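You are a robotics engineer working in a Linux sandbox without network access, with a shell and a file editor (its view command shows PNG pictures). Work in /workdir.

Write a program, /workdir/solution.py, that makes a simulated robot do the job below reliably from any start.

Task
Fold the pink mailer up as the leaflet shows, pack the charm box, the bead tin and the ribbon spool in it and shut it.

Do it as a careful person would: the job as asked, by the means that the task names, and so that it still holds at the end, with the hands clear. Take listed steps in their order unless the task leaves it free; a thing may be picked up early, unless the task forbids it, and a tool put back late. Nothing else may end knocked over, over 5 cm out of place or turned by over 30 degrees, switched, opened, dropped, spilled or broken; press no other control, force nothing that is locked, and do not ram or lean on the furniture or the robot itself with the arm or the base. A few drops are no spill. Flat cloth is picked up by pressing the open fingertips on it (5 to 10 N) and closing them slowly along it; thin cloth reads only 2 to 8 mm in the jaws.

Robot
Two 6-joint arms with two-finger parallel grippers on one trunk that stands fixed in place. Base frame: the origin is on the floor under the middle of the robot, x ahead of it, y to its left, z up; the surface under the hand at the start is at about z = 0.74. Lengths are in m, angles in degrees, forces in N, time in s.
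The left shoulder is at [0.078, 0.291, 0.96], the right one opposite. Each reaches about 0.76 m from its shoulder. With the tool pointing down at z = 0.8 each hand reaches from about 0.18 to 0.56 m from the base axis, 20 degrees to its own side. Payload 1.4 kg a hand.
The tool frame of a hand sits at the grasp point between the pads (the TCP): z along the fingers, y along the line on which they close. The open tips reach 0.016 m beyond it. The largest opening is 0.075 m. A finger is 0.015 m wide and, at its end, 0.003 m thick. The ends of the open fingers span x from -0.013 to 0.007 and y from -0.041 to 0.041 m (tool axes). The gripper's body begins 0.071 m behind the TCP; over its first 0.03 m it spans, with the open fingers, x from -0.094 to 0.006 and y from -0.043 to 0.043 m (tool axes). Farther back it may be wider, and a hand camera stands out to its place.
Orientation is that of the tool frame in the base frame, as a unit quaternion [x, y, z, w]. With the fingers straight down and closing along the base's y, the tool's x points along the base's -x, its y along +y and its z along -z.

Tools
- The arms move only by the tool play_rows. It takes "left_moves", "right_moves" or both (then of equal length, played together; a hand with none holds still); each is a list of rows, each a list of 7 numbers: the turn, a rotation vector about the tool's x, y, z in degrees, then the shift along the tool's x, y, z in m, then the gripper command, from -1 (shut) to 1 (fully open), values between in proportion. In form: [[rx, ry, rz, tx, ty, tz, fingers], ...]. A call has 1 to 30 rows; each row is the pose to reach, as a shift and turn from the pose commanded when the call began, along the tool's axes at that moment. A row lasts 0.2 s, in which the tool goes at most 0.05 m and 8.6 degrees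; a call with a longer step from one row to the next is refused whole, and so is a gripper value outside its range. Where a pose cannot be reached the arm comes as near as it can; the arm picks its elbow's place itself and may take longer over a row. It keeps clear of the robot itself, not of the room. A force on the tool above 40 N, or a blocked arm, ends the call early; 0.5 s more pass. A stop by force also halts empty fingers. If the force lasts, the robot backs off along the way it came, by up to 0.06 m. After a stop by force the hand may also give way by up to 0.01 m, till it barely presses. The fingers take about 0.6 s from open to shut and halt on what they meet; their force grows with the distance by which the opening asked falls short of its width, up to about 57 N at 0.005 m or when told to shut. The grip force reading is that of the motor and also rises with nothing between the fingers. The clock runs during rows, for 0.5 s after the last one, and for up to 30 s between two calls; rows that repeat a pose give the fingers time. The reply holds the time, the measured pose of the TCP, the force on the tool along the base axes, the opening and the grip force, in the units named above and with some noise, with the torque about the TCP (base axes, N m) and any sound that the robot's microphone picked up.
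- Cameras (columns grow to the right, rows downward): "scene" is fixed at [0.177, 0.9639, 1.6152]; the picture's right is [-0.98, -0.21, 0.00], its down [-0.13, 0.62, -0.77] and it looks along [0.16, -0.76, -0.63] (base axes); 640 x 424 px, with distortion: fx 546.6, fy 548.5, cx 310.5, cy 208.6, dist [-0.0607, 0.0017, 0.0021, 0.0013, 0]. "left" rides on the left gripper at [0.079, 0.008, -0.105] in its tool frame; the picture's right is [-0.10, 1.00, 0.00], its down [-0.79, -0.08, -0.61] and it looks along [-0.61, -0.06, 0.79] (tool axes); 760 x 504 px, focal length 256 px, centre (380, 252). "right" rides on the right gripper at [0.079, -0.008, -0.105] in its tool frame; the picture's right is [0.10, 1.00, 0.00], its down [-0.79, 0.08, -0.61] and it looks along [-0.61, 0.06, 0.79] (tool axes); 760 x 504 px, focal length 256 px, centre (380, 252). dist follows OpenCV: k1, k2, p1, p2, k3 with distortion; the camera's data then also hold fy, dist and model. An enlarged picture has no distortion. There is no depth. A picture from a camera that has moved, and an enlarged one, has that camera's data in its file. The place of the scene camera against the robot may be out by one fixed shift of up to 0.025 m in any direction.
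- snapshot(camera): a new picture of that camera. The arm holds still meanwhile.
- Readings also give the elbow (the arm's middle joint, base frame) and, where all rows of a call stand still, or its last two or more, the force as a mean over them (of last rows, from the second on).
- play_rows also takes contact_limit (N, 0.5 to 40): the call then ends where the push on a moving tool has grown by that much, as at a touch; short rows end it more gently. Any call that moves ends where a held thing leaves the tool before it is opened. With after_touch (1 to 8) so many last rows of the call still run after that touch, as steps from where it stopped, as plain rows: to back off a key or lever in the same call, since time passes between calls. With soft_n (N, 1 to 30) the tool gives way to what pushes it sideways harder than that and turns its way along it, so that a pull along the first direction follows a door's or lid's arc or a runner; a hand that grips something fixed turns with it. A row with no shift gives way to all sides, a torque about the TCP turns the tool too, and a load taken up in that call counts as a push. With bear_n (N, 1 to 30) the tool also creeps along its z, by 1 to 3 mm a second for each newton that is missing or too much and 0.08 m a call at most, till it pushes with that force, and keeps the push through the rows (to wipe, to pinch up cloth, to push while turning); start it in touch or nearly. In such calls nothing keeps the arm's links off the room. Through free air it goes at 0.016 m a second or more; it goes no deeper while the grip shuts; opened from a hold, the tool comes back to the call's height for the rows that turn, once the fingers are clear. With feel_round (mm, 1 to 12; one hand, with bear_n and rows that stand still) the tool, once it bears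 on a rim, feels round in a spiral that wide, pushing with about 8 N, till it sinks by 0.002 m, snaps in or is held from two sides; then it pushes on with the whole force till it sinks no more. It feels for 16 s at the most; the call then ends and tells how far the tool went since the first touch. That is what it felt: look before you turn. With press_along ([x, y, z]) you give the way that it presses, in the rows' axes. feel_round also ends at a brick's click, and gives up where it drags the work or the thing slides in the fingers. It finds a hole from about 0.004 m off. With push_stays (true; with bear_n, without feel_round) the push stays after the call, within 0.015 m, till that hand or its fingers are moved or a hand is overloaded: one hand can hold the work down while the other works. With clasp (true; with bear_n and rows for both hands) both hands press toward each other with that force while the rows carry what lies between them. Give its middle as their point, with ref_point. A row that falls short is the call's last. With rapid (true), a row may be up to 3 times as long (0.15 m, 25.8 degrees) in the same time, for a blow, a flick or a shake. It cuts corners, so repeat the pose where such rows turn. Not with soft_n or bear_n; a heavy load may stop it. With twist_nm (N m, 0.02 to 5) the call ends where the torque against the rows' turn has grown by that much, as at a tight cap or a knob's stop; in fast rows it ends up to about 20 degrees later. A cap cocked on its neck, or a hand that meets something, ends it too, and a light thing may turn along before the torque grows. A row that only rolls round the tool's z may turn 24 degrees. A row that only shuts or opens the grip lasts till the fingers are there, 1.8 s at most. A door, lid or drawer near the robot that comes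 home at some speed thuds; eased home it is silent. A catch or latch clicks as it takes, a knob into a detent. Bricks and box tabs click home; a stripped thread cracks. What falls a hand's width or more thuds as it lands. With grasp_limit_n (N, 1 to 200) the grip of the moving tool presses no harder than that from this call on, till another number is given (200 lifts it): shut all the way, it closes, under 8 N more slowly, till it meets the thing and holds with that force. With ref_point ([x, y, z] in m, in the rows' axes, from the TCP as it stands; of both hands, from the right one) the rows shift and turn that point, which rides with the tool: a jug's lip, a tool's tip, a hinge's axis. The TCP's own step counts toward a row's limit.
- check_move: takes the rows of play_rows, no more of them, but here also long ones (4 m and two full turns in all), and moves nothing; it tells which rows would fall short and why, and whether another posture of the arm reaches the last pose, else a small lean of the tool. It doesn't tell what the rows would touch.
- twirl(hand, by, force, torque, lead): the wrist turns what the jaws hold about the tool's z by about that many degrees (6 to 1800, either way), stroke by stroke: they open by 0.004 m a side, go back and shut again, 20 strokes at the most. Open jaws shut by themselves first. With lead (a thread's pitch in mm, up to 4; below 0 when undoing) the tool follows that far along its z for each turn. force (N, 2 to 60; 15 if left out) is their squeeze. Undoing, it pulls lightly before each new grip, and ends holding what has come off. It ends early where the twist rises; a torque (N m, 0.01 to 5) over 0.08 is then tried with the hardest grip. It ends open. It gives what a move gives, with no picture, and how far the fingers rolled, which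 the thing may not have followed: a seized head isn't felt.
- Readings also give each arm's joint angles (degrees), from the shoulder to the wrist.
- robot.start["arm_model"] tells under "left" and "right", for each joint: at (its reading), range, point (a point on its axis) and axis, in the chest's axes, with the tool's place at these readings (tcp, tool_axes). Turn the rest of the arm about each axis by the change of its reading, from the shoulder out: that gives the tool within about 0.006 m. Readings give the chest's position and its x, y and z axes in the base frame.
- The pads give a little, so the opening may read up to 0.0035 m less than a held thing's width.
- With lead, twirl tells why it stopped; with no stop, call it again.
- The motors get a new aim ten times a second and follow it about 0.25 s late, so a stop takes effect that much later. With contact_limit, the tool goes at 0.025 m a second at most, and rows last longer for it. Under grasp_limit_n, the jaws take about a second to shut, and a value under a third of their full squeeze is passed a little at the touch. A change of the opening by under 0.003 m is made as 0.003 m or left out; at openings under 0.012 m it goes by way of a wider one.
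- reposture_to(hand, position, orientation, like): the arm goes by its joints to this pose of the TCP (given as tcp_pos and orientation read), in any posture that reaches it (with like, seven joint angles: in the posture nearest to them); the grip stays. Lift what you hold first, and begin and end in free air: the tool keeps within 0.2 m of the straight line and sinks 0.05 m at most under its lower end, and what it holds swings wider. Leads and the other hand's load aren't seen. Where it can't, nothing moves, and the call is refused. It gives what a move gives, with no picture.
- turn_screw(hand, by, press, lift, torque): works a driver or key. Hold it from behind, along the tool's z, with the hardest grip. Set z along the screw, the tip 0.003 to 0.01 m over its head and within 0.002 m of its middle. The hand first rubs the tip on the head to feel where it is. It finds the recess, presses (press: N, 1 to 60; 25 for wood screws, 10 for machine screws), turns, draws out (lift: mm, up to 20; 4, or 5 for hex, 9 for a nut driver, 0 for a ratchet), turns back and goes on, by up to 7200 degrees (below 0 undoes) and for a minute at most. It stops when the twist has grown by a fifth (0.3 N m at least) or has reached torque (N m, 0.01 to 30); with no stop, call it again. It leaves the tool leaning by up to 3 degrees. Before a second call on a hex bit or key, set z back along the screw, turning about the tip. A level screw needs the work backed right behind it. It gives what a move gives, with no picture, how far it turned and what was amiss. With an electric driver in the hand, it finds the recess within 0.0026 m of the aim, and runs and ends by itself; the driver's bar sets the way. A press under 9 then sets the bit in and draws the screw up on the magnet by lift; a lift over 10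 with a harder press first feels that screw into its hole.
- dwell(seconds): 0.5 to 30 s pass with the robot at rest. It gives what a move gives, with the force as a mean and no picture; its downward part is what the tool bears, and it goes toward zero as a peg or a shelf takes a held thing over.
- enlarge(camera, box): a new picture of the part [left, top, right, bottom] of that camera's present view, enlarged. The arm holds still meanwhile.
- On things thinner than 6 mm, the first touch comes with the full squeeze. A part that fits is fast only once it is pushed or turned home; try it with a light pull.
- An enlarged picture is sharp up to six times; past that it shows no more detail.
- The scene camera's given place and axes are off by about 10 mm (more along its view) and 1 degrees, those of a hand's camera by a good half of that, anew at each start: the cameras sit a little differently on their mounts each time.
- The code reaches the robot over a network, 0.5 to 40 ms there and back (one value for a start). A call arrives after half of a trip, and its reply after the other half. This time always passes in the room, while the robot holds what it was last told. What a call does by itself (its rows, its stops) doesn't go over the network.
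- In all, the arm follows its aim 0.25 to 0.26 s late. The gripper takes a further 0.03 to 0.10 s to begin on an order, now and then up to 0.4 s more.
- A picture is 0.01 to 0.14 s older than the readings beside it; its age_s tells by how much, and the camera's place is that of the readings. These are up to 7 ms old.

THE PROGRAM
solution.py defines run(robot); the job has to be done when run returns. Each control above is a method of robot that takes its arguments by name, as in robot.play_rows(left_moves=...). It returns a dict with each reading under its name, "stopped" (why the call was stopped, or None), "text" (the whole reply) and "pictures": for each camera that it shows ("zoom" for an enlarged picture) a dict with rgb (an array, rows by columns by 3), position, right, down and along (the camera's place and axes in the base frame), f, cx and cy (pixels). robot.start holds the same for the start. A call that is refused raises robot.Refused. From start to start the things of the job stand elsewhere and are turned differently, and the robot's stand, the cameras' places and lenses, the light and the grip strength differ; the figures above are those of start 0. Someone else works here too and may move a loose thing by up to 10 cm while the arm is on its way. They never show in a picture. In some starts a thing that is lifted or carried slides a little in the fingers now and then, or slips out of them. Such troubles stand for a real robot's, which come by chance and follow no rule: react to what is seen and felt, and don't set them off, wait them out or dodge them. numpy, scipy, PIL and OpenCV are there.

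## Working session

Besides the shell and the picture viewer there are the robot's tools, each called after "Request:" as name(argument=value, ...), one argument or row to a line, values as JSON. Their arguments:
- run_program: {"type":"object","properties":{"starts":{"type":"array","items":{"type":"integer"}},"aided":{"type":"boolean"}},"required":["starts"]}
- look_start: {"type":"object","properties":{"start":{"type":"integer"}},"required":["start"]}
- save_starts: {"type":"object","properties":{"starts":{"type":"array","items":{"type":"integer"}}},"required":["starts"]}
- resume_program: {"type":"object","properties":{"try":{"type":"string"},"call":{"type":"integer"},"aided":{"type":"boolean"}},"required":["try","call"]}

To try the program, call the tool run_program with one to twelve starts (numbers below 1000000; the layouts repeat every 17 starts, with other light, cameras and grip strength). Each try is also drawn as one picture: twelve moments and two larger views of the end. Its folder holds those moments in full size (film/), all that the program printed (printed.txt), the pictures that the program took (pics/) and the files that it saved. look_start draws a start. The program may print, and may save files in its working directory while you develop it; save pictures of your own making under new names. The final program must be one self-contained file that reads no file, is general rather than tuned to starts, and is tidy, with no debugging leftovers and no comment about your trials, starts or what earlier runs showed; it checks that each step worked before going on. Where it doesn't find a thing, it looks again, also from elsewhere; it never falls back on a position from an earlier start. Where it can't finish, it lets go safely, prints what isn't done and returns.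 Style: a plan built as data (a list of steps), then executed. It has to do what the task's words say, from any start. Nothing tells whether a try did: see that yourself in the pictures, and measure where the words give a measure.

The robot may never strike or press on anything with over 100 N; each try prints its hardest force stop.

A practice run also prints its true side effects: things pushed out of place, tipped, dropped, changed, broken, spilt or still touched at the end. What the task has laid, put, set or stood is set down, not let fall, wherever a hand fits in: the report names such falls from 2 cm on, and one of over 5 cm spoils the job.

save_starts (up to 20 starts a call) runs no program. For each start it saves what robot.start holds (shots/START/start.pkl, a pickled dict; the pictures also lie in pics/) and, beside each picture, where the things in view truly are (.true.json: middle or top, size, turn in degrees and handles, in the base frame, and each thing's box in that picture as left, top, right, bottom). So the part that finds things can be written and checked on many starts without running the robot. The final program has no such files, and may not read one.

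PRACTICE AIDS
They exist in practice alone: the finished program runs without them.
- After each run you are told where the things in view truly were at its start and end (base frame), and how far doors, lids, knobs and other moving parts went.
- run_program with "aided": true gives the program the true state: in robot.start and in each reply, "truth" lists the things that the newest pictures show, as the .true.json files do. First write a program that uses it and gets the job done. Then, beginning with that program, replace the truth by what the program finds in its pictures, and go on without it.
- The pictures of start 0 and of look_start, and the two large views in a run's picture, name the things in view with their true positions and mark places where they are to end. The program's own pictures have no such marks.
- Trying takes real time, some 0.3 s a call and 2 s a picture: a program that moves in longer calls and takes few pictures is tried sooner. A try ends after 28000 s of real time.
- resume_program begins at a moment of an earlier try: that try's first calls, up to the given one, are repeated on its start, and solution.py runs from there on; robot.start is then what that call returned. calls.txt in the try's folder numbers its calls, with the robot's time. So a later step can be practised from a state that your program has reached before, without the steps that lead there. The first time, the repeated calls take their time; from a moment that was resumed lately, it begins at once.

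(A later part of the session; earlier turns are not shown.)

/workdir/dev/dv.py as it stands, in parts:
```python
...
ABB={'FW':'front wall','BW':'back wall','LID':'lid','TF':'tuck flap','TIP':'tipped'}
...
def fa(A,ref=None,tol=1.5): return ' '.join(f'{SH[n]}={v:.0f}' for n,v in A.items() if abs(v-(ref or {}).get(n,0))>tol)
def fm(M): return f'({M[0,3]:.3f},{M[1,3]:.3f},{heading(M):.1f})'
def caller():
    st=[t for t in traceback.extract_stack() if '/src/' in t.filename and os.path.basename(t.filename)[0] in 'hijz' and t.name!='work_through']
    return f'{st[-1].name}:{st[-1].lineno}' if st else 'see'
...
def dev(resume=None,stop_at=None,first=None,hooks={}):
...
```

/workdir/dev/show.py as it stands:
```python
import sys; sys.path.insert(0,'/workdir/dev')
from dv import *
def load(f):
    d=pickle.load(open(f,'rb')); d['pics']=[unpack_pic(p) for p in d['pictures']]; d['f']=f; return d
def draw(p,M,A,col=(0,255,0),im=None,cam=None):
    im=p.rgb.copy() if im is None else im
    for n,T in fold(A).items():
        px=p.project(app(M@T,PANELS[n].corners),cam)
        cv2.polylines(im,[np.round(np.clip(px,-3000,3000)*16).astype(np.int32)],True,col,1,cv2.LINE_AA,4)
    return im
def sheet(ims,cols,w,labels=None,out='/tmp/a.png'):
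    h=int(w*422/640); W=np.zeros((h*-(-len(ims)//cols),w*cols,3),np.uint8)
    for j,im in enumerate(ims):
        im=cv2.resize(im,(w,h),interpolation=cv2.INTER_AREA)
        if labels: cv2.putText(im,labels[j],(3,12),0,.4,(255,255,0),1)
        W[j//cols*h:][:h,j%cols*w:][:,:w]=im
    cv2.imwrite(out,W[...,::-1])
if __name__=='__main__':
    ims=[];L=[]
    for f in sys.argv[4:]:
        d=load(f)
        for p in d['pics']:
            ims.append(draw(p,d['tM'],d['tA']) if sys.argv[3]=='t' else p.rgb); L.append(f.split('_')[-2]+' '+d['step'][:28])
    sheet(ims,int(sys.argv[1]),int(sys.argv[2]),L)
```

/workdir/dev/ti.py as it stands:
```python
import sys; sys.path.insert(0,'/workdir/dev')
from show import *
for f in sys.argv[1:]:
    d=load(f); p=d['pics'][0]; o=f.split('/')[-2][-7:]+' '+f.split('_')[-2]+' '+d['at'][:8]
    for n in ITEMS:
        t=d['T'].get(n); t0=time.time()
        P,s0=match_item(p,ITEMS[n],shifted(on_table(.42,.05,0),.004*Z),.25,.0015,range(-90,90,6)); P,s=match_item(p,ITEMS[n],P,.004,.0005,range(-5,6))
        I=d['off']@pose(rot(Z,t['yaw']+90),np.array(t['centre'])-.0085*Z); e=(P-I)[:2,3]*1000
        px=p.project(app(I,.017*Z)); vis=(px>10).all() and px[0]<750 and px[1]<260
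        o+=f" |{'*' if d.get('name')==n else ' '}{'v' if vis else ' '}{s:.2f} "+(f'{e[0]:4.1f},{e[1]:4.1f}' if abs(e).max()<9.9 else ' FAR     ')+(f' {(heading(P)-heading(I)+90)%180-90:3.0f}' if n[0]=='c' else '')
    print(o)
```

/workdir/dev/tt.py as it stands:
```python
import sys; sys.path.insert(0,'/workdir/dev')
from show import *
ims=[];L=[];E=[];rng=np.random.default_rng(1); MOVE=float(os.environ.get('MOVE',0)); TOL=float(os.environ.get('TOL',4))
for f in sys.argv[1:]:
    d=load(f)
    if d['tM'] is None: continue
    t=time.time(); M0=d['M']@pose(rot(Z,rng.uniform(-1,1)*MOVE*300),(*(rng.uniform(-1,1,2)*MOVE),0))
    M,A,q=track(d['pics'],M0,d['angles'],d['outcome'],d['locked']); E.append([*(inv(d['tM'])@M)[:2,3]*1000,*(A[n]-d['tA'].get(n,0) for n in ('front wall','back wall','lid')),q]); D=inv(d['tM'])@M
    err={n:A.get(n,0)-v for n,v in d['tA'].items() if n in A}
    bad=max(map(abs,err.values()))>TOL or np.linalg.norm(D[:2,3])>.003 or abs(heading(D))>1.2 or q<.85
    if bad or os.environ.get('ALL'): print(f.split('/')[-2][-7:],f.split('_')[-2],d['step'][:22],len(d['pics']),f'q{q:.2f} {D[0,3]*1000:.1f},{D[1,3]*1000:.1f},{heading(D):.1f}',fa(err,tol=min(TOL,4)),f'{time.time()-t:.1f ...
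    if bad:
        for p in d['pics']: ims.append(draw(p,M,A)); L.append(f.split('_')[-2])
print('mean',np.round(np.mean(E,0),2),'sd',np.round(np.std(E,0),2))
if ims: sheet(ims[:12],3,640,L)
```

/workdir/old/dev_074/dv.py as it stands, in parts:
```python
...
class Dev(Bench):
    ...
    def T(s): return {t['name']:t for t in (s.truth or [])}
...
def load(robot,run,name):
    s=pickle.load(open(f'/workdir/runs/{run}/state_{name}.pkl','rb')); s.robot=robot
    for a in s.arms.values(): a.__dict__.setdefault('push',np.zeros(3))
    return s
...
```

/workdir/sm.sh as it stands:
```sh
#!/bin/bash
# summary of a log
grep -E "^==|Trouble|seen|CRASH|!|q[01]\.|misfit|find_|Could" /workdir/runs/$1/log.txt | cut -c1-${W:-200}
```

Request:
resume_program(
  try="086_start8",
  call=606,
  aided=true,
)

```text
start 8: the program ran to its end; ended at 775 s after 222 calls; force stops 0; side effects: none; picture: runs/089_start8/film.png
truly, at the start (base frame, m): pink mailer middle [0.428, -0.105, 0.741], turned -65.0 degrees; charm box middle [0.355, 0.253, 0.752], turned -90.0 degrees; pink mailer inside top [0.432, -0.103, 0.743], turned -65.0 degrees; bead tin middle [0.445, 0.246, 0.752], turned -104.0 degrees; ribbon spool middle [0.535, 0.24, 0.752], turned -79.0 degrees; pink mailer left front ear middle [0.298, -0.038, 0.741], turned to -0.0 degrees (shut 90.0, open 0.0); pink mailer front wall middle [0.347, -0.144, 0.741], turned to 0.0 degrees (shut 90.0, open 0.0); pink mailer left outer wall middle [0.375, 0.008, 0.741], turned to -0.0 degrees (shut 90.0, open 0.0); pink mailer left wall top middle [0.36, 0.039, 0.741], turned to 0.0 degrees (shut 90.0, open 0.0); pink mailer left inner wall middle [0.346, 0.07, 0.741], turned to 0.0 degrees (shut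 90.0, open 0.0); order tray middle [0.445, 0.246, 0.744], turned -94.0 degrees; pink mailer left back ear middle [0.46, 0.038, 0.741], turned to 0.0 degrees (shut 90.0, open 0.0); pink mailer right front ear middle [0.397, -0.248, 0.741], turned to -0.0 degrees (shut 90.0, open 0.0); pink mailer back wall middle [0.511, -0.066, 0.741], turned to -0.0 degrees (shut 90.0, open 0.0); pink mailer right outer wall middle [0.482, -0.218, 0.741], turned to -0.0 degrees (shut 90.0, open 0.0); pink mailer right wall top middle [0.497, -0.25, 0.741], turned to 0.0 degrees (shut 90.0, open 0.0)
truly, at the end (base frame, m): pink mailer middle [0.351, -0.188, 0.741], turned -84.0 degrees; charm box middle [0.355, 0.253, 0.752], turned -90.0 degrees; pink mailer inside top [0.355, -0.188, 0.743], turned -84.0 degrees; bead tin middle [0.445, 0.246, 0.752], turned -104.0 degrees; ribbon spool middle [0.535, 0.24, 0.752], turned -79.0 degrees; pink mailer right lid wing middle [0.46, -0.282, 0.854], turned to 0.1 degrees (shut 90.0, open 0.0); pink mailer right inner wall middle [0.362, -0.292, 0.808], turned to 81.5 degrees (shut 90.0, open 0.0); pink mailer left lid wing middle [0.438, -0.073, 0.853], turned to -0.6 degrees (shut 90.0, open 0.0); pink mailer right wall top middle [0.365, -0.32, 0.794], turned to 28.1 degrees (shut 90.0, open 0.0); pink mailer tuck flap middle [0.492, -0.173, 0.926], turned to 0.0 degrees (shut 90.0, open 0.0); pink mailer left front ear middle [0.307, -0.107, 0.773], turned to 99.5 degrees (shut 90.0, open 0.0); pink mailer right front ear middle [0.327, -0.281, 0.773], turned to 89.6 degrees (shut 90.0, open 0.0); pink mailer right outer wall middle [0.363, -0.301, 0.766], turned to 51.7 degrees (shut 90.0, open 0.0); pink mailer lid middle [0.448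, -0.178, 0.853], turned to -22.6 degrees (shut 90.0, open 0.0); pink mailer right back ear middle [0.398, -0.274, 0.775], turned to 89.5 degrees (shut 90.0, open 0.0); pink mailer left back ear middle [0.379, -0.099, 0.775], turned to 99.2 degrees (shut 90.0, open 0.0)
truly, parts that move: pink mailer left front ear turns from 90 (shut) to 0 (open) degrees: -0 at the start, -0 to 99.6 on the way, 99.5 at the end; pink mailer front wall turns from 90 (shut) to 0 (open) degrees: 0 at the start, 0 to 87.4 on the way, 87 at the end; pink mailer left outer wall turns from 90 (shut) to 0 (open) degrees: -0 at the start, -0 to 0.9 on the way, 0.5 at the end; pink mailer left wall top turns from 90 (shut) to 0 (open) degrees: 0 at the start, 0 to 0.2 on the way, 0.2 at the end; pink mailer left inner wall turns from 90 (shut) to 0 (open) degrees: 0 at the start, 0 to 0.1 on the way, 0.1 at the end; pink mailer left back ear turns from 90 (shut) to 0 (open) degrees: 0 at the start, 0 to 99.3 on the way, 99.2 at the end; pink mailer right front ear turns from 90 (shut) to 0 (open) degrees: -0 at the start, -0 to 98.4 on the way, 89.6 at the end; pink mailer back wall turns from 90 (shut) to 0 (open) degrees: -0 at the start, -0 to 91.4 on the way, 81.5 at the end
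Could not roll the right side wall over and lock it. Not done: roll the right side wall over and lock it; roll the left side wall over and lock it; pack the charm box; pack the bead tin; pack the ribb
```

```bash
cd /workdir; cut -c1-170 runs/089_start8/log.txt | head -90
```

```text
== roll the right side wall over and lock it #4 call 606 t=606
608 fold_side:232    l[109 154 133] e[-2 -4 3] f[0.5 -1.6 1] w40.1 r[-91 -245 213] e[0 -1 1] f[0.1 0.2 0.6] w40.3 |3,-1,0 t0 
611 fold_side:232    l[96 74 107] e[-2 -3 4] f[0.1 -0.7 1.4] w40.1 |3,-1,0 t0 
613 fold_side:232    l[98 71 110] e[-4 -1 0] f[-0.1 -0.3 0] w2.4 |3,-1,0 t0 BW=80 LID=-17 LLW=1
615 fold_side:233    l[98 72 108] e[-4 -2 3] f[-0.2 -0.1 -7] w2.4 |3,-1,0 t0 
617 fold_side:235    l[82 72 112] e[-4 -2 2] f[-0.7 0.5 -7.3] w2.4 |4,-1,1 t0 BW=88
619 fold_side:238    r[-29 -166 279] e[1 1 0] f[-0.1 0.2 0.1] w40.3 |4,-1,1 t0 
  seen (0.356,-0.198,4.8) FW=91 BW=87 LID=-18 LFE=101 LBE=101 RFE=69 RBE=91 ROW=49 RWT=72 RIW=18 q0.98 0s ERR -2.0,1.8,-0.0 RFE=-20 RWT=45 RIW=-63
622 fold_side:241    l[83 69 114] e[1 1 0] f[-0.2 0.4 -0.9] w2.4 |2,-1,-1 t0 
624 fold_side:241    l[76 68 112] e[1 0 2] f[-0.3 0.7 -7.1] w2.4 |-4,-3,-1 t0 
626 catch_side:324   r[-3 -152 86] e[3 -2 3] f[0.1 -0.7 0.9] w70.4 |-3,-3,-1 t0 |51.4 27.7 81.4 87.8 86.8 tab 73.6,79.0
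628 catch_side:325   r[-1 -75 74] e[1 4 2] f[0.6 2.8 -0.2] w70.4 |-4,-3,-1 t1 |90.4 27.7 81.4 88.6 86.8 tab 29.2,49.3
630 catch_side:327   r[-1 -75 69] e[1 0 3] f[-0.3 0.8 1.8] w70.4 |-4,-3,-1 t0 |89.9 27.7 81.4 87.5 86.8 tab 29.7,49.9
632 catch_side:328   r[-1 -77 68] e[1 2 4] f[-0.2 1.5 1.8] w58.5 |-5,-2,-1 t1 |89.8 27.7 81.4 87.5 86.8 tab 29.7,50.0
634 catch_side:327   r[-1 -80 65] e[1 1 3] f[-0.3 0.8 2.2] w58.5 |-5,-2,-1 t0 |88.3 27.7 81.4 87.1 86.8 tab 31.0,51.6
636 catch_side:328   r[0 -81 64] e[1 2 4] f[0.1 1.3 2.1] w46.6 |-5,-1,-1 t0 |89.2 27.6 81.3 87.1 86.8 tab 30.2,50.9
638 catch_side:327   r[-1 -82 63] e[1 0 1] f[-0.1 0.7 1.8] w46.6 |-4,-1,-1 t0 |89.4 27.6 81.3 86.8 86.8 tab 30.0,50.6
640 catch_side:328   r[0 -84 61] e[0 1 3] f[0.5 1.1 1.9] w35.7 |-5,-1,-1 t0 |90.0 27.6 81.3 86.7 86.8 tab 29.5,50.0
642 catch_side:327   r[0 -87 60] e[0 1 1] f[0.8 1.3 1.1] w35.7 |-4,-1,-1 t0 |88.5 27.6 81.3 86.4 86.8 tab 30.8,51.6
644 catch_side:328   r[0 -88 58] e[0 2 2] f[0.7 1.7 0.9] w25.8 |-5,-1,-1 t0 |90.0 28.0 83.1 86.2 86.8 tab 30.3,47.6
646 press_top:317    r[1 -91 44] e[-1 5 2] f[0.4 1.2 -6.9] w26.4 |-4,-1,-1 t0 |86.5 45.6 97.7 86.2 86.8 tab 51.1,20.7
648 press_top:317    r[0 -92 43] e[0 6 4] f[0.3 1.5 -14] w27.0 |-4,-1,-1 t0 |86.3 50.4 92.1 86.2 86.8 tab 50.1,21.0
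650 press_top:317    r[0 -92 41] e[0 6 6] f[-0 1.2 -20.3] w27.7 |-4,-1,-1 t0 |86.3 56.0 86.6 86.3 86.8 tab 49.8,20.4
    ! 652 stopped in row 6 (right hand): the held thing left the tool; the commanded pose is now the measured one
654 press_top:318    r[4 -84 26] e[-4 2 -2] f[0.3 0.1 -2.4] w25.8 |-4,-1,-1 t0 |88.8 49.0 110.1 86.8 86.8 tab 65.4,9.9
656 latch_side:292   r[4 -84 25] e[-4 1 0] f[-0.8 0.2 1.2] w21.9 |-4,-1,-1 t0 |89.7 49.8 113.4 86.8 86.8 tab 69.5,7.9
658 latch_side:292   r[3 -87 25] e[-3 1 0] f[-0.8 0.4 1.2] w17.2 |-4,-0,-1 t0 |89.9 51.3 117.8 86.7 86.8 tab 75.7,6.1
660 stroke:305       r[3 -88 26] e[-3 0 0] f[-1 0.2 2.1] w14.3 |-4,-0,-1 t0 |90.2 52.2 120.4 86.7 86.8 tab 79.5,5.3
662 stroke:306       r[2 -89 26] e[-2 -1 0] f[-1.2 0.1 2.9] w10.9 |-5,-0,-1 t0 |90.4 55.2 121.5 86.7 86.8 tab 83.8,4.5
    ! 664 stopped in row 4 (right hand): the held thing left the tool; the commanded pose is now the measured one
666 stroke:307       r[1 -90 16] e[-1 0 1] f[-1.3 0.1 -0.9] w10.5 |-4,-0,-1 t0 |90.4 58.3 119.8 86.7 86.8 tab 85.2,4.2
668 stroke:308       r[-1 -88 16] e[1 -2 3] f[-1.2 -0.4 3.7] w14.6 |-4,-0,-1 t0 |90.1 55.9 118.0 86.7 86.8 tab 80.7,4.8
670 stroke:305       r[-3 -88 25] e[3 1 1] f[0.4 -0.1 -1.1] w14.6 |-5,-0,-1 t2 |90.0 54.2 118.4 88.2 86.8 tab 79.4,5.1
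    ! 672 stopped in row 5 (right hand): the held thing left the tool; the commanded pose is now the measured one
674 stroke:306       r[-3 -89 25] e[3 -1 1] f[0.6 0 -1] w9.9 |-5,-0,-1 t2 |90.4 58.6 119.9 88.3 86.8 tab 85.6,4.1
676 stroke:307       r[-3 -90 16] e[4 0 1] f[0.5 0.1 -4.6] w9.7 |-5,-0,-1 t0 |90.4 59.5 119.5 88.3 86.8 tab 86.1,4.0
678 stroke:308       r[-3 -87 16] e[3 -2 3] f[-0.5 -0.5 2] w14.8 |-5,-0,-1 t0 |90.0 56.5 117.1 88.3 86.8 tab 80.3,4.8
680 stroke:305       r[-3 -88 24] e[3 0 2] f[0.1 -0.3 0.1] w15.0 |-5,-0,-1 t1 |90.0 54.7 117.6 89.6 86.8 tab 79.0,5.1
682 stroke:306       r[-3 -89 25] e[3 -2 1] f[0.6 -0.2 -1] w12.8 |-5,-0,-1 t1 |90.2 56.7 118.9 89.2 86.8 tab 82.5,4.5
684 stroke:307       r[-3 -89 16] e[3 -1 1] f[0.2 -0 -4.1] w9.9 |-5,-0,-1 t0 |90.4 59.2 119.6 89.2 86.8 tab 85.9,4.0
686 stroke:308       r[-3 -88 16] e[3 -2 3] f[-0.5 -0.4 2.1] w14.1 |-5,-0,-1 t0 |90.2 56.4 118.9 89.2 86.8 tab 82.2,4.6
688 stroke:305       r[-3 -88 24] e[3 0 2] f[-0.1 -0.2 1] w14.1 |-5,-0,-1 t2 |90.1 54.2 119.0 90.6 86.8 tab 80.0,5.0
    ! 690 stopped in row 5 (right hand): the held thing left the tool; the commanded pose is now the measured one
692 stroke:306       r[-3 -90 24] e[3 0 2] f[-0.2 0.1 1.3] w9.2 |-5,0,-1 t2 |90.4 60.3 119.3 90.7 86.8 tab 86.8,3.9
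694 stroke:307       r[-3 -90 18] e[3 0 -1] f[1.1 0.2 -6.7] w9.2 |-4,-0,-1 t0 |90.4 60.7 118.9 90.7 86.8 tab 86.7,3.9
696 stroke:308       r[-4 -87 16] e[4 -3 3] f[-0.6 -0.6 2.5] w14.3 |-4,-0,-1 t0 |90.1 56.9 117.2 90.7 86.8 tab 80.9,4.6
698 stroke:305       r[-4 -88 25] e[4 1 1] f[0.6 -0.1 -0.6] w14.3 |-4,-0,-1 t1 |90.1 55.2 117.8 91.4 86.8 tab 79.7,4.9
700 stroke:306       r[-4 -90 25] e[4 0 1] f[0.6 0.2 -0.4] w9.5 |-4,0,-1 t1 |90.4 57.9 120.7 91.4 86.8 tab 85.8,4.2
702 stroke:307       r[-3 -90 17] e[3 0 0] f[0.7 0.3 -5.2] w9.4 |-4,0,-1 t0 |90.4 60.2 119.4 91.4 86.9 tab 86.8,3.9
704 stroke:308       r[-3 -87 17] e[3 -3 2] f[-0.4 -0.4 1.7] w14.5 |-4,0,-1 t0 |90.1 56.9 116.9 91.4 86.9 tab 80.5,4.7
706 latch_side:288   r[-2 -84 23] e[3 2 1] f[-0.3 0.1 1.1] w25.7 |-4,0,-1 t0 |89.1 48.7 112.2 91.3 86.9 tab 67.2,9.1
708 latch_side:289   r[-1 -92 55] e[1 5 6] f[0.3 1 1.8] w25.8 |-4,0,-1 t2 |84.9 34.7 95.9 91.3 86.9 tab 43.3,33.2
710 press_top:317    r[0 -90 44] e[0 4 3] f[0.6 1.4 -7.5] w26.7 |-4,-0,-1 t0 |86.2 42.5 99.1 89.5 86.9 tab 50.1,22.4
712 press_top:317    r[0 -91 43] e[0 5 4] f[0.3 1.3 -14.1] w27.0 |-4,-0,-1 t0 |86.1 46.8 94.4 89.5 86.9 tab 49.4,22.4
714 press_top:317    r[-1 -91 41] e[1 5 6] f[-0.3 1.1 -20.4] w27.7 |-4,-0,-1 t0 |86.2 54.3 87.6 89.6 86.9 tab 49.3,21.2
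    ! 716 stopped in row 6 (right hand): the held thing left the tool; the commanded pose is now the measured one
718 press_top:318    r[4 -84 25] e[-4 1 -2] f[-0 0 -1.2] w25.8 |-4,-0,-1 t0 |88.8 48.5 110.6 89.3 86.9 tab 65.4,9.9
720 latch_side:292   r[4 -84 25] e[-4 0 0] f[-0.7 0.2 1.1] w21.9 |-4,-0,-0 t0 |89.8 49.1 113.9 89.3 86.9 tab 69.3,8.0
722 latch_side:292   r[3 -86 25] e[-3 0 0] f[-1 0.3 2.1] w17.2 |-4,0,-1 t0 |89.9 50.6 118.5 89.3 86.9 tab 75.8,6.1
724 stroke:305       r[3 -87 25] e[-3 0 1] f[-1.1 0.1 2.3] w14.3 |-4,0,-1 t0 |90.2 51.5 121.0 89.3 86.8 tab 79.5,5.4
726 stroke:306       r[2 -89 26] e[-2 -1 0] f[-0.8 -0.1 1.6] w10.5 |-4,0,-1 t0 |90.4 56.0 121.1 89.3 86.9 tab 84.2,4.4
    ! 728 stopped in row 5 (right hand): the held thing left the tool; the commanded pose is now the measured one
730 stroke:307       r[-2 -89 12] e[2 -1 5] f[-2 -0.1 0.8] w10.2 |-4,0,-1 t0 |90.4 59.0 119.6 89.3 86.9 tab 85.7,4.1
732 stroke:308       r[-6 -87 14] e[6 -2 5] f[-1.1 -0.6 5] w14.3 |-4,0,-1 t0 |90.1 55.9 118.4 89.4 86.9 tab 81.1,4.7
734 stroke:305       r[-4 -88 24] e[4 0 2] f[0.1 -0.2 1] w14.5 |-4,-0,-0 t3 |90.1 54.3 118.8 91.4 86.9 tab 79.9,5.0
    ! 736 stopped in row 4 (right hand): the held thing left the tool; the commanded pose is now the measured one
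738 stroke:306       r[-4 -89 24] e[5 -1 2] f[0.5 0 -0.2] w9.4 |-4,0,-1 t3 |90.4 59.3 119.8 91.4 86.9 tab 86.3,4.0
740 stroke:307       r[-6 -90 14] e[6 -1 3] f[0.1 0 -4.3] w9.4 |-4,0,-1 t0 |90.4 60.4 119.1 91.4 86.9 tab 86.6,3.9
742 stroke:308       r[-7 -88 13] e[7 -3 6] f[-0.7 -0.6 4.6] w14.5 |-4,0,-1 t0 |90.1 56.9 117.4 91.4 86.9 tab 81.1,4.6
744 stroke:305       r[-5 -88 23] e[5 0 4] f[0.3 -0.3 0.4] w14.5 |-4,-0,-1 t1 |90.1 54.8 118.1 91.4 86.9 tab 79.7,5.0
746 stroke:306       r[-4 -90 24] e[4 -1 2] f[0.8 -0 -1.4] w9.2 |-3,-0,-0 t2 |90.4 58.5 120.5 91.4 86.9 tab 86.2,4.1
    ! 748 stopped in row 3 (right hand): the held thing left the tool; the commanded pose is now the measured one
750 stroke:307       r[-4 -90 16] e[4 -1 1] f[0.5 -0 -6.4] w9.2 |-3,-0,-0 t0 |90.4 60.8 118.8 91.4 86.9 tab 86.7,3.9
752 stroke:308       r[-6 -88 14] e[6 -3 5] f[-0.4 -0.6 2.7] w14.1 |-3,-0,-0 t0 |90.1 57.0 117.4 91.3 86.9 tab 81.2,4.6
754 stroke:305       r[-5 -88 22] e[5 1 4] f[-0.5 -0.2 2.4] w14.3 |-3,-0,-0 t1 |90.1 55.0 118.2 91.4 86.9 tab 80.0,4.9
756 stroke:306       r[-5 -89 23] e[5 -1 3] f[-0.2 -0 2.1] w9.4 |-3,0,-1 t1 |90.4 58.2 120.6 91.4 86.9 tab 86.0,4.2
758 stroke:307       r[-5 -90 15] e[5 0 2] f[0.3 0.2 -5.5] w9.2 |-3,-0,-1 t0 |90.4 60.4 119.2 91.4 86.9 tab 86.7,3.9
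760 stroke:308       r[-6 -88 15] e[6 -2 4] f[-0.1 -0.3 1.9] w14.3 |-3,-0,-1 t0 |90.1 56.8 117.4 91.3 86.9 tab 81.0,4.6
762 latch_side:288   r[-4 -83 22] e[4 1 1] f[0.1 -0.1 0.4] w26.4 |-3,-0,-1 t0 |88.9 48.5 111.2 91.4 86.9 tab 66.0,9.6
764 latch_side:289   r[-2 -91 54] e[2 5 6] f[0.4 1 1.9] w26.4 |-3,0,-1 t2 |84.5 34.6 95.2 91.4 86.9 tab 43.1,34.3
766 press_top:317    r[-2 -91 44] e[2 5 3] f[1.3 2 -8.1] w27.0 |-3,-0,-0 t0 |86.2 41.9 99.1 90.0 86.9 tab 49.7,22.9
768 press_top:317    r[-2 -91 42] e[2 5 4] f[1.1 1.9 -14.6] w27.4 |-3,-0,-0 t0 |86.0 46.6 94.4 90.0 86.9 tab 49.3,22.7
770 press_top:317    r[-2 -91 41] e[2 5 6] f[0.7 1.2 -20.5] w27.7 |-3,-0,-0 t0 |86.1 52.2 89.4 90.0 86.9 tab 49.3,21.7
    ! 772 stopped in row 6 (right hand): the held thing left the tool; the commanded pose is now the measured one
774 press_top:318    r[3 -84 26] e[-3 1 -3] f[0.4 0.1 -2.3] w25.8 |-3,-1,-0 t0 |88.8 48.5 110.1 89.4 86.9 tab 64.9,10.1
776 latch_side:292   r[3 -84 26] e[-3 0 -1] f[-0.3 0.2 -0.1] w21.9 |-3,-1,-0 t0 |89.5 49.2 113.5 89.4 86.9 tab 69.0,8.2
778 latch_side:292   r[2 -86 26] e[-2 1 -1] f[-0.5 0.3 0.6] w17.2 |-3,-1,-1 t0 |89.9 50.9 117.8 89.4 86.9 tab 75.3,6.2
780 stroke:305       r[2 -88 26] e[-2 0 0] f[-0.5 0.2 0.7] w14.3 |-3,-0,-0 t0 |90.2 51.8 120.5 89.4 86.9 tab 79.2,5.4
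782 stroke:306       r[2 -89 26] e[-2 0 0] f[-0.7 0.1 1.2] w10.2 |-3,-0,-0 t0 |90.4 55.6 121.7 89.4 86.9 tab 84.5,4.5
784 stroke:307       r[-1 -90 15] e[1 0 2] f[-0.6 0.2 -5.8] w9.9 |-3,-0,-0 t0 |90.4 59.3 119.7 89.4 87.0 tab 86.1,4.0
```

```bash
cd /workdir; sed -n '/^== fold the lid.s wings/,/^== press the lid home #2/p' runs/084_start0/log.txt | cut -c1-190; ls runs/084_start0 runs/084_start0/film
```

```text
== fold the lid's wings in #1 call 767 t=711
769 fold_wings:23    l[100 137 170] e[-3 0 -4] f[-0.2 -0.1 -0.7] w30.0 r[-135 -349 212] e[2 -2 2] f[0.4 0.1 1.3] w39.8 |2,-0,-0 t0 
772 fold_wings:23    l[86 120 132] e[-2 1 1] f[-0 0.2 0.3] w30.0 |2,-0,-0 t0 
774 fold_wings:23    l[85 120 129] e[0 0 3] f[0.1 0.3 0.6] w2.2 |2,-0,-0 t0 LID=-21
776 fold_wings:25    l[62 122 134] e[-1 -2 2] f[0.1 -0.1 -3.4] w2.0 |3,-0,1 t0 LLW=-0 LID=-3
778 fold_wings:26    r[-42 -154 270] e[1 1 1] f[0.1 -0.1 0.1] w39.8 |3,-0,1 t0 
  seen (0.329,-0.076,14.0) FW=93 BW=90 q0.98 0s ERR -1.4,1.5,0.1 
781 fold_wings:27    r[63 -137 172] e[0 0 1] f[-0.1 -0.3 0.5] w29.9 |1,-2,-0 t0 
783 fold_wings:27    r[60 -120 136] e[1 0 1] f[-0.2 -0.4 1.1] w29.9 |1,-1,0 t0 
785 fold_wings:27    r[60 -120 134] e[1 0 2] f[-0.2 -0.4 1.3] w2.2 |1,-1,-0 t0 
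787 both:21          l[174 20 133] e[4 -6 0] f[0.6 -0.5 0.2] w2.2 r[105 -128 132] e[4 -3 1] f[0.7 -0.7 -0.4] w2.2 |127,-48,-25 t0 LLW=92 RLW=92 LID=3 TF=-16
789 both:21          l[-21 84 77] e[1 -2 3] f[-0.2 0.1 -1.8] w2.2 r[-22 -81 77] e[1 -1 2] f[0.5 -0.4 -1.9] w2.2 |3,1,0 t0 LLW=89 RLW=90
792 fold_wings:33    l[-21 84 77] e[1 -2 2] f[-0.4 0.2 0.4] w2.2 r[-22 -83 78] e[1 0 1] f[1.5 0.1 -0.3] w2.2 |2,1,0 t0 
794 fold_wings:34    l[-21 85 77] e[1 -2 2] f[-0.6 0.1 0.4] w20.2 r[-23 -83 78] e[2 1 1] f[2.6 0.3 -0.6] w20.2 |2,1,0 t0 LLW=85 RLW=84
796 fold_wings:36    l[-37 191 135] e[1 1 2] f[-0.1 -0 0.6] w20.2 r[-38 -190 137] e[1 -2 0] f[1.3 -0.1 -1.4] w20.2 |2,1,0 t0 
  seen (0.468,-0.093,-10.8) FW=91 BW=92 LID=27 LLW=90 RLW=84 q0.95 1s ERR -1.9,1.1,-0.1 LLW=5
== tuck the flap in #1 call 800 t=750
802 prop_lid:46      l[-58 146 98] e[2 0 2] f[0.5 -0.7 -0.1] w0.0 r[-121 -384 214] e[3 -2 0] f[0.2 -0 0.4] w20.2 |2,-1,0 t0 LID=27 TF=-3
805 prop_lid:47      l[-31 66 75] e[-1 -3 -2] f[1 -1.2 -0.1] w0.0 |2,-1,0 t0 
807 prop_lid:48      l[-29 65 63] e[3 -1 5] f[0.8 -0.9 -2.3] w0.0 |4,-2,-0 t0 
809 prop_lid:49      l[-30 66 60] e[4 -2 6] f[0.8 -1 -10.7] w0.0 |4,-2,-0 t0 
811 tuck:67          r[29 -175 269] e[-1 2 2] f[0.2 0.1 0.1] w20.2 |4,-2,-0 t0 LWT=82 LIW=97
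  seen (0.471,-0.094,-11.5) FW=90 BW=92 LID=26 LLW=90 RLW=84 q0.88 0s ERR -1.4,2.0,-0.2 LLW=5
814 tuck:70          r[21 -3 252] e[-1 2 2] f[-1 0.1 1.9] w65.5 |1,-2,0 t0 
816 tuck:71          r[28 0 212] e[1 0 0] f[-0.5 -0.1 0.8] w65.5 |1,-2,0 t0 LWT=85 LIW=95
818 tuck:72          r[16 -1 204] e[-1 1 2] f[-1.1 -0.2 1.2] w65.5 |1,-2,0 t0 LWT=87 LIW=93 LID=30 TF=-0
820 tuck:72          r[-9 -1 183] e[-4 1 1] f[-1.3 -0.1 1] w65.4 |1,-2,-0 t0 LLW=88 RLW=88 LID=42
822 tuck:74          r[-21 1 173] e[3 -1 3] f[-2.4 -0 -1.3] w65.3 |1,-2,-0 t0 LWT=90 LIW=91 TF=10
824 tuck:74          r[-22 1 170] e[1 -1 0] f[-1.8 0.1 -2.8] w65.3 |1,-2,-0 t0 LWT=92 LIW=88 TF=13
826 tuck:74          r[-24 1 164] e[-1 -1 -5] f[-1 -0.1 -4.9] w65.3 |1,-2,-0 t0 LWT=95 LIW=86 LID=44 TF=21
828 tuck:74          r[-25 0 149] e[0 0 0] f[0.1 -0.1 -3.9] w65.4 |1,-2,-0 t0 TF=44
830 tuck:74          r[-24 0 141] e[0 0 -2] f[1.2 0.3 -3.6] w65.5 |1,-2,-0 t0 TF=58
832 tuck:74          r[-20 -1 132] e[1 1 -2] f[1.8 0.1 -3.2] w65.5 |1,-2,-0 t0 TF=74
834 tuck:74          r[-15 -1 124] e[-1 1 0] f[2.5 0.3 -2.7] w65.6 |1,-2,-0 t0 TF=90
836 tuck:74          r[-12 -1 123] e[1 1 -2] f[3.3 0.3 -3] w65.8 |1,-2,-0 t0 TF=95
838 tuck:76          r[-11 -2 118] e[-2 1 0] f[3.5 0.4 -2.8] w58.0 |1,-2,-0 t0 TF=103
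840 tuck:76          r[-15 -3 113] e[-1 3 4] f[2 0.5 -1.8] w52.1 |1,-2,0 t0 
842 tuck:77          r[-15 -2 112] e[3 1 2] f[0.4 -0 -2.2] w44.8 |1,-2,-0 t0 TF=114
844 tuck:79          l[-65 152 95] e[1 3 2] f[-0.9 1 -0.5] w0.0 |1,-2,-0 t0 
846 tuck:82          r[-23 -1 103] e[6 1 3] f[-0.6 -0.1 -2.5] w44.8 |0,-1,-0 t0 LID=51
848 tuck:82          r[-28 -2 93] e[6 1 3] f[-0.1 0 -2.9] w44.8 |0,-2,-0 t0 LID=58
850 tuck:82          r[-31 -2 84] e[6 2 4] f[0 -0 -2.5] w44.8 |0,-2,-0 t0 LID=64
852 tuck:82          r[-33 -2 77] e[6 2 3] f[1.3 0.3 -4] w44.8 |0,-2,-0 t0 LID=69 TF=112
854 tuck:82          r[-37 -1 74] e[7 1 2] f[1.3 0.3 -5.2] w44.8 |-1,-1,0 t0 LID=72 TF=107
856 tuck:82          r[-43 -1 65] e[8 0 6] f[-0 -0.1 -4.1] w50.0 |-1,-1,0 t0 LID=80 TF=98
858 tuck:82          r[-45 -1 64] e[5 1 4] f[-0.1 -0 -3.7] w56.2 |-1,-1,0 t0 LID=82 TF=96
860 tuck:82          r[-47 0 69] e[2 0 -1] f[-0 -0 -5] w62.2 |-1,-1,0 t0 
862 tuck:82          r[-45 1 77] e[1 -1 -7] f[-0.1 -0.1 -6.3] w62.0 |-1,-1,0 t0 
864 tuck:84          r[-44 1 75] e[0 -2 -5] f[-0.2 0 -13.2] w61.8 |-1,-1,0 t0 
866 tuck:85          r[-46 -2 117] e[0 2 3] f[-0.4 0.1 1.7] w62.2 |-1,-1,0 t0 
  seen (0.469,-0.093,-11.2) FW=89 BW=92 LID=83 TF=88 q0.99 1s ERR -1.0,1.6,0.2 LWT=-13 LIW=13 RLW=-5 TF=-9
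== press the lid home #1 call 870 t=800
872 press_lid:95     r[-40 -2 106] e[2 2 4] f[-0.1 -0.4 1.5] w0.0 l[-269 378 215] e[1 1 -1] f[0.2 0.1 -1] w0.0 |1,-2,0 t0 
875 press_lid:96     r[-43 -4 77] e[5 3 -2] f[1.4 0.7 -4.1] w0.0 |1,-2,-0 t0 
877 press_lid:96     r[-43 -4 76] e[5 3 -9] f[2.5 1.6 -9.9] w0.0 |1,-2,-0 t0 
879 press_lid:96     r[-44 -4 74] e[5 4 -12] f[3 1.9 -17.1] w0.0 |1,-2,-0 t0 
881 press_lid:96     r[-44 -4 73] e[5 4 -13] f[2.8 1.8 -18.8] w0.0 |1,-2,-0 t0 
883 press_lid:97     r[-44 -4 73] e[5 4 -13] f[2.8 1.8 -18.8] w0.0 |1,-2,-0 t0 
885 press_lid:98     r[-39 -2 122] e[1 2 1] f[0.1 0.1 0.1] w0.0 |1,-2,0 t0 
  seen (0.469,-0.093,-11.2) FW=89 BW=91 LID=83 TF=87 q0.99 0s ERR -1.2,1.9,0.2 LWT=-13 LIW=13 RLW=-5 TF=-9
== press the lid home #2 call 889 t=815
runs/084_start0:
calls.txt
data_0105_box.pkl
data_0112_box.pkl
data_0127_box.pkl
data_0142_box.pkl
data_0173_box.pkl
data_0199_box.pkl
data_0223_box.pkl
data_0235_box.pkl
data_0262_box.pkl
data_0281_box.pkl
data_0293_box.pkl
data_0305_box.pkl
data_0328_box.pkl
data_0344_box.pkl
data_0356_box.pkl
data_0375_box.pkl
data_0387_box.pkl
data_0410_box.pkl
data_0424_box.pkl
data_0488_box.pkl
data_0500_box.pkl
data_0604_box.pkl
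data_0627_box.pkl
data_0664_box.pkl
data_0668_box.pkl
data_0702_box.pkl
data_0706_box.pkl
data_0740_box.pkl
data_0744_box.pkl
data_0767_box.pkl
data_0779_box.pkl
data_0800_box.pkl
data_0812_box.pkl
data_0870_box.pkl
data_0889_box.pkl
data_0908_box.pkl
data_0927_box.pkl
data_0946_box.pkl
film
film.png
log.txt
pics
printed.txt
solution.py
state_0000.pkl
state_0105.pkl
state_0112.pkl
state_0127.pkl
state_0142.pkl
state_0173.pkl
state_0199.pkl
state_0223.pkl
state_0262.pkl
state_0281.pkl
state_0328.pkl
state_0375.pkl
state_0410.pkl
state_0488.pkl
state_0604.pkl
state_0627.pkl
state_0668.pkl
state_0706.pkl
state_0744.pkl
state_0767.pkl
state_0800.pkl
state_0870.pkl
state_0889.pkl
state_0908.pkl
state_0927.pkl

runs/084_start0/film:
00_0s.png
01_37s.png
02_62s.png
03_99s.png
04_142s.png
05_210s.png
06_275s.png
07_385s.png
08_530s.png
09_694s.png
10_770s.png
11_859s.png
```

```bash
cd /workdir; cat > /tmp/it.py <<'E'
import sys; sys.path.insert(0,'/workdir/dev'); sys.argv[0]='tt.py'
from dv import *
for f in sorted(glob.glob(f'/workdir/runs/{sys.argv[1]}/data_*_box.pkl')):
    d=pickle.load(open(f,'rb'))
    if d['tM'] is None or 'pack' not in d['step'] and int(f[-12:-8])<700: continue
    I=inv(d['tM'])@d['off']
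    print(f[-12:-8],d['step'][:22],*(f"{n[:5]}{np.round(app(I,d['T'][n]['centre'])*1000)} t{d['T'][n]['tilt']}" for n in ITEMS if n in d['T']))
E
python3 /tmp/it.py 084_start0; python3 /tmp/it.py 084_start4
```

```text
0664 pack the charm box charm[-4 52 11] t0 bead [-26 262 12] t0 ribbo[60 288 12] t0
0668 pack the charm box charm[-4 52 11] t0 bead [-25 262 12] t0 ribbo[60 288 12] t0
0702 pack the bead tin charm[-4 53 11] t0 bead [-4 7 12] t0 ribbo[60 288 12] t0
0706 pack the bead tin charm[-4 53 11] t0 bead [-4 7 12] t0 ribbo[60 288 12] t0
0740 pack the ribbon spool charm[-4 53 11] t0 bead [-4 7 12] t0 ribbo[-4 -41 12] t1
0744 pack the ribbon spool charm[-4 53 11] t0 bead [-4 7 12] t0 ribbo[-4 -41 12] t1
0767 bring the box between  charm[-3 54 11] t0 bead [-3 8 12] t0 ribbo[-4 -41 11] t0
0779 fold the lid's wings i charm[-2 53 12] t0 bead [-3 7 12] t0 ribbo[-5 -41 12] t0
0800 fold the lid's wings i charm[-25 54 11] t0 bead [-33 7 12] t0 ribbo[-33 -40 11] t0
0812 tuck the flap in charm[-25 54 11] t0 bead [-34 8 11] t0 ribbo[-33 -40 11] t0
0870 tuck the flap in charm[-25 54 11] t0 bead [-33 8 12] t0 ribbo[-32 -41 11] t0
0889 press the lid home charm[-25 54 11] t0 bead [-33 8 12] t0 ribbo[-32 -41 11] t0
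0908 press the lid home charm[-25 54 11] t0 bead [-33 8 12] t0 ribbo[-32 -41 11] t0
0927 press the lid home charm[-25 54 11] t0 bead [-33 8 12] t0 ribbo[-32 -41 11] t0
0946 press the lid home charm[-25 54 11] t0 bead [-33 8 12] t0 ribbo[-32 -41 11] t0
0686 pack the charm box charm[-3 53 11] t0 bead [165 250 12] t0 ribbo[252 273 12] t0
0690 pack the charm box charm[-3 53 11] t0 bead [166 249 12] t0 ribbo[253 273 12] t0
0724 pack the bead tin charm[-3 54 11] t0 bead [0 8 12] t0 ribbo[252 273 12] t0
0728 pack the bead tin charm[-3 54 11] t0 bead [0 8 12] t0 ribbo[253 273 12] t0
0755 pack the ribbon spool charm[-3 54 11] t0 bead [0 8 12] t0 ribbo[173 252 12] t0
0789 pack the ribbon spool charm[-3 54 11] t0 bead [0 8 12] t0 ribbo[-0 -50 11] t0
0793 pack the ribbon spool charm[-3 54 11] t0 bead [0 8 12] t0 ribbo[0 -50 11] t0
0816 bring the box between  charm[1 50 11] t0 bead [3 1 12] t0 ribbo[1 -50 11] t0
0828 fold the lid's wings i charm[1 50 12] t0 bead [3 2 12] t0 ribbo[0 -50 12] t0
0849 fold the lid's wings i charm[-14 50 11] t0 bead [-13 2 12] t0 ribbo[-15 -50 11] t0
0861 tuck the flap in charm[-14 49 11] t0 bead [-13 2 12] t0 ribbo[-15 -50 11] t0
0921 tuck the flap in charm[-15 50 11] t0 bead [-14 2 12] t0 ribbo[-15 -51 11] t0
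```

```bash
cd /workdir; cat > solution.py <<'E'
import sys; sys.path.insert(0,'/workdir/dev')
from dv import *
_play=Rig.play
def play(s,parts,options):
    if not caller().startswith('both'): return _play(s,parts,options)
    n=len(parts['left'])
    for k in range(0,n,3):
        r=_play(s,{a:p[k:k+3] for a,p in parts.items()},options)
        I=inv(s.tM)
        print('    ',k,fm(s.tM),'tilt',s.tilt,'z',s.T['pink mailer']['centre'][2],fa(s.tA,None).split('LFE')[0],{x:round(s.tA[ABB[x]]) for x in ('LID','LLW','RLW','TF','BW')},*(f"{n[:5]}{np.round(app(I,s.fresh[n]['centre'])*1000)}" for n in ITEMS if n in s.fresh))
        if r: return r
Rig.play=play
run=dev(resume=('084_start0',767),stop_at='tuck')
E
```

```text
(no output)
```

Request:
resume_program(
  try="084_start0",
  call=767,
  aided=true,
)

```text
start 0: the program ran to its end; ended at 755 s after 51 calls; force stops 0; side effects: none; picture: runs/090_start0/film.png
truly, at the start (base frame, m): pink mailer middle [0.296, -0.156, 0.741], turned -98.0 degrees; charm box middle [0.282, 0.217, 0.752], turned -81.0 degrees; pink mailer inside top [0.3, -0.157, 0.743], turned -98.0 degrees; bead tin middle [0.372, 0.225, 0.752], turned -95.0 degrees; ribbon spool middle [0.461, 0.233, 0.752], turned -70.0 degrees; pink mailer left outer wall middle [0.313, -0.033, 0.741], turned to -0.0 degrees (shut 90.0, open 0.0); pink mailer left front ear middle [0.223, -0.03, 0.741], turned to -0.0 degrees (shut 90.0, open 0.0); order tray middle [0.372, 0.225, 0.744], turned -85.0 degrees; pink mailer left wall top middle [0.317, 0.002, 0.741], turned to 0.0 degrees (shut 90.0, open 0.0); pink mailer front wall middle [0.207, -0.145, 0.741], turned to 0.0 degrees (shut 90.0, open 0.0); pink mailer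 left inner wall middle [0.322, 0.036, 0.741], turned to 0.0 degrees (shut 90.0, open 0.0); pink mailer left back ear middle [0.4, -0.053, 0.741], turned to 0.0 degrees (shut 90.0, open 0.0); pink mailer back wall middle [0.386, -0.168, 0.741], turned to -0.0 degrees (shut 90.0, open 0.0); pink mailer right front ear middle [0.192, -0.26, 0.741], turned to -0.0 degrees (shut 90.0, open 0.0); pink mailer right outer wall middle [0.28, -0.28, 0.741], turned to -0.0 degrees (shut 90.0, open 0.0); pink mailer left lid wing middle [0.489, -0.076, 0.741], turned to 0.0 degrees (shut 90.0, open 0.0)
truly, at the end (base frame, m): pink mailer middle [0.482, -0.09, 0.741], turned -101.0 degrees; charm box middle [0.471, -0.034, 0.751], turned 169.0 degrees; pink mailer inside top [0.485, -0.091, 0.743], turned -101.0 degrees; bead tin middle [0.459, -0.079, 0.752], turned 167.0 degrees; ribbon spool middle [0.45, -0.126, 0.751], turned -169.0 degrees; pink mailer tuck flap middle [0.472, -0.088, 0.93], turned to -1.4 degrees (shut 90.0, open 0.0); pink mailer right lid wing middle [0.475, -0.175, 0.844], turned to 84.2 degrees (shut 90.0, open 0.0); pink mailer left lid wing middle [0.507, -0.01, 0.844], turned to 84.9 degrees (shut 90.0, open 0.0); pink mailer right wall top middle [0.465, -0.179, 0.805], turned to 81.3 degrees (shut 90.0, open 0.0); pink mailer left wall top middle [0.499, -0.002, 0.805], turned to 80.2 degrees (shut 90.0, open 0.0); pink mailer lid middle [0.511, -0.096, 0.855], turned to 27.4 degrees (shut 90.0, open 0.0); pink mailer right outer wall middle [0.464, -0.182, 0.773], turned to 89.6 degrees (shut 90.0, open 0.0); pink mailer left front ear middle [0.466, 0.004, 0.772], turned to 89.5 degrees (shut 90.0, open 0.0); pink mailer right inner wall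 middle [0.465, -0.175, 0.775], turned to 97.9 degrees (shut 90.0, open 0.0); pink mailer left outer wall middle [0.499, 0.001, 0.773], turned to 89.6 degrees (shut 90.0, open 0.0); pink mailer left inner wall middle [0.498, -0.005, 0.775], turned to 99.0 degrees (shut 90.0, open 0.0)
truly, parts that move: pink mailer left outer wall turns from 90 (shut) to 0 (open) degrees: -0 at the start, -0 to 90.7 on the way, 89.6 at the end; pink mailer left front ear turns from 90 (shut) to 0 (open) degrees: -0 at the start, -22.9 to 169 on the way, 89.5 at the end; pink mailer left wall top turns from 90 (shut) to 0 (open) degrees: 0 at the start, -0.1 to 98.8 on the way, 80.2 at the end; pink mailer front wall turns from 90 (shut) to 0 (open) degrees: 0 at the start, 0 to 146.2 on the way, 89.4 at the end; pink mailer left inner wall turns from 90 (shut) to 0 (open) degrees: 0 at the start, 0 to 107.2 on the way, 99 at the end; pink mailer left back ear turns from 90 (shut) to 0 (open) degrees: 0 at the start, -20.2 to 170.5 on the way, 89.5 at the end; pink mailer back wall turns from 90 (shut) to 0 (open) degrees: -0 at the start, -0 to 145.1 on the way, 90.8 at the end; pink mailer right front ear turns from 90 (shut) to 0 (open) degrees: -0 at the start, -22.9 to 172 on the way, 89.5 at the end
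  seen (0.469,-0.094,-11.8) FW=91 BW=92 LID=27 LLW=90 RLW=84 q0.95 1s ERR -1.6,0.9,-0.1 LLW=5
```

```bash
cd /workdir; cut -c1-200 runs/090_start0/log.txt; ./sm.sh 084_start14 | head -20
```

```text
== fold the lid's wings in #1 call 767 t=711
769 fold_wings:23    l[99 136 168] e[-2 1 -2] f[-0.2 0.1 -0.6] w30.0 r[-135 -349 212] e[2 -2 2] f[0.4 -0.1 1.2] w39.8 |2,-0,-0 t0 
772 fold_wings:23    l[86 119 132] e[-2 1 0] f[0 0.1 -0.4] w30.0 |2,-0,-0 t0 
774 fold_wings:23    l[86 119 131] e[-2 1 1] f[-0 0.2 -0.4] w2.2 |2,-0,-0 t0 LLW=-0 LID=-21
776 fold_wings:25    l[62 121 136] e[-1 -1 1] f[0.2 -0.2 -4.6] w2.2 |3,-1,0 t0 LID=-3
778 fold_wings:26    r[-42 -155 271] e[0 1 0] f[0.3 -0 -0.2] w39.8 |3,-1,0 t0 
  seen (0.330,-0.076,14.0) FW=93 BW=90 q0.98 0s ERR -1.0,2.2,0.1 
781 fold_wings:27    r[64 -138 173] e[-1 1 0] f[0 0.1 -0.3] w29.9 |1,-1,-0 t0 
783 fold_wings:27    r[61 -121 136] e[1 0 1] f[0.1 -0.2 0.7] w29.9 |1,-2,-0 t0 
785 fold_wings:27    r[60 -120 135] e[1 0 2] f[-0.2 -0.4 1.2] w2.2 |1,-2,-0 t0 
     0 (0.359,-0.077,10.8) tilt 0 z 0.741 LOW=90  {'LID': -2, 'LLW': 15, 'RLW': 14, 'TF': 0, 'BW': 91} charm[-7 54 11] bead [-7 8 12] ribbo[-8 -41 11]
     3 (0.386,-0.076,3.7) tilt 0 z 0.742 LOW=90  {'LID': 0, 'LLW': 36, 'RLW': 23, 'TF': 0, 'BW': 91} charm[-12 53 12] bead [-14 7 12] ribbo[-13 -41 12]
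     6 (0.414,-0.078,-3.4) tilt 0 z 0.742 LOW=90  {'LID': 1, 'LLW': 58, 'RLW': 35, 'TF': 0, 'BW': 91} charm[-13 54 12] bead [-15 8 12] ribbo[-15 -40 12]
     9 (0.444,-0.078,-12.1) tilt 0 z 0.742 LOW=90  {'LID': 2, 'LLW': 83, 'RLW': 44, 'TF': -11, 'BW': 91} charm[-15 53 12] bead [-17 8 12] ribbo[-17 -41 12]
     12 (0.467,-0.082,-15.3) tilt 0 z 0.742 LOW=90  {'LID': 2, 'LLW': 97, 'RLW': 58, 'TF': -15, 'BW': 91} charm[-16 54 12] bead [-19 8 12] ribbo[-19 -41 12]
     15 (0.472,-0.086,-11.4) tilt 0 z 0.742 LOW=90  {'LID': 2, 'LLW': 94, 'RLW': 79, 'TF': -14, 'BW': 91} charm[-19 54 12] bead [-20 8 12] ribbo[-21 -40 12]
     18 (0.475,-0.086,-10.5) tilt 0 z 0.742 LOW=90  {'LID': 3, 'LLW': 93, 'RLW': 91, 'TF': -15, 'BW': 91} charm[-19 53 12] bead [-22 7 12] ribbo[-22 -41 12]
799 both:21          l[175 20 135] e[3 -6 -2] f[0.6 -0.6 0] w2.2 r[105 -129 131] e[5 -2 2] f[0.4 -0.6 0.2] w2.2 |127,-47,-25 t0 LLW=93 RLW=91 LID=3 TF=-15
     0 (0.480,-0.088,-11.1) tilt 0 z 0.741 LOW=90  {'LID': 13, 'LLW': 93, 'RLW': 91, 'TF': -15, 'BW': 91} charm[-21 54 11] bead [-24 7 12] ribbo[-24 -41 11]
     3 (0.482,-0.089,-10.5) tilt 0 z 0.741 LOW=90  {'LID': 28, 'LLW': 92, 'RLW': 90, 'TF': -15, 'BW': 91} charm[-20 54 11] bead [-24 7 12] ribbo[-24 -41 11]
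     6 (0.482,-0.090,-11.1) tilt 0 z 0.741 LOW=90  {'LID': 28, 'LLW': 90, 'RLW': 89, 'TF': -15, 'BW': 91} charm[-21 54 11] bead [-24 8 12] ribbo[-24 -40 11]
     9 (0.482,-0.090,-10.8) tilt 0 z 0.741 LOW=90  {'LID': 28, 'LLW': 90, 'RLW': 89, 'TF': -15, 'BW': 91} charm[-21 53 11] bead [-24 8 12] ribbo[-23 -41 11]
807 both:21          l[-21 84 79] e[1 -2 1] f[-1.4 0.4 -1] w2.2 r[-23 -82 77] e[2 0 2] f[1.5 -0.1 -2] w2.2 |2,1,-1 t0 LLW=90 RLW=89 LID=28
810 fold_wings:33    l[-21 85 80] e[0 -3 -1] f[-1.2 0.2 0.5] w2.2 r[-23 -82 79] e[2 -1 0] f[4.3 0.5 -1.6] w2.2 |2,1,-1 t0 
812 fold_wings:34    l[-21 85 79] e[0 -3 0] f[-1.1 0.2 0.7] w20.2 r[-25 -85 76] e[4 2 3] f[3.3 0.3 -0.9] w20.2 |2,1,-1 t0 LLW=85 RLW=84
814 fold_wings:36    l[-34 191 139] e[-2 1 -2] f[-0.5 0.1 0.5] w20.2 r[-38 -190 135] e[2 -3 2] f[-0.4 -0.5 0.9] w20.2 |2,1,-1 t0 
  seen (0.469,-0.094,-11.8) FW=91 BW=92 LID=27 LLW=90 RLW=84 q0.95 1s ERR -1.6,0.9,-0.1 LLW=5
== find the mailer #1 call 0 t=0
   find_blank (0.260,-0.100,-36.0) 0.75
Trouble as it went to find the mailer: the right camera does not see the blank well
== find the mailer #2 call 53 t=39
   find_blank (0.260,-0.100,-39.0) 0.79
Trouble as it went to find the mailer: the right camera does not see the blank well
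== find the mailer #3 call 106 t=79
   find_blank (0.265,-0.105,-39.0) 0.80
   calibrate (0.282,-0.114,-36.9) misfit 0.73
   calibrate (0.282,-0.114,-36.8) misfit 0.93
  seen (0.282,-0.113,-36.9)  q0.97 0s ERR -1.0,1.1,-0.0 
== find the tray #1 call 211 t=160
213 find_tray:18     l[-129 261 253] e[0 2 1] f[0 0.1 0.3] w60.0 |1,-1,0 t0 
   find_tray (0.370,0.160,0.0) 0.77
  seen (0.282,-0.113,-36.8)  q0.97 0s ERR -1.1,0.7,0.0 
== slide the blank between the hands #1 call 218 t=164
  seen (0.362,-0.179,-29.8)  q0.98 0s ERR -0.6,-0.2,0.1 
== slide the blank between the hands #2 call 233 t=180
  seen (0.377,-0.192,-26.6)  q0.98 0s ERR -0.5,-0.7,0.0 
== pry the front of the blank up #1 call 248 t=193
```

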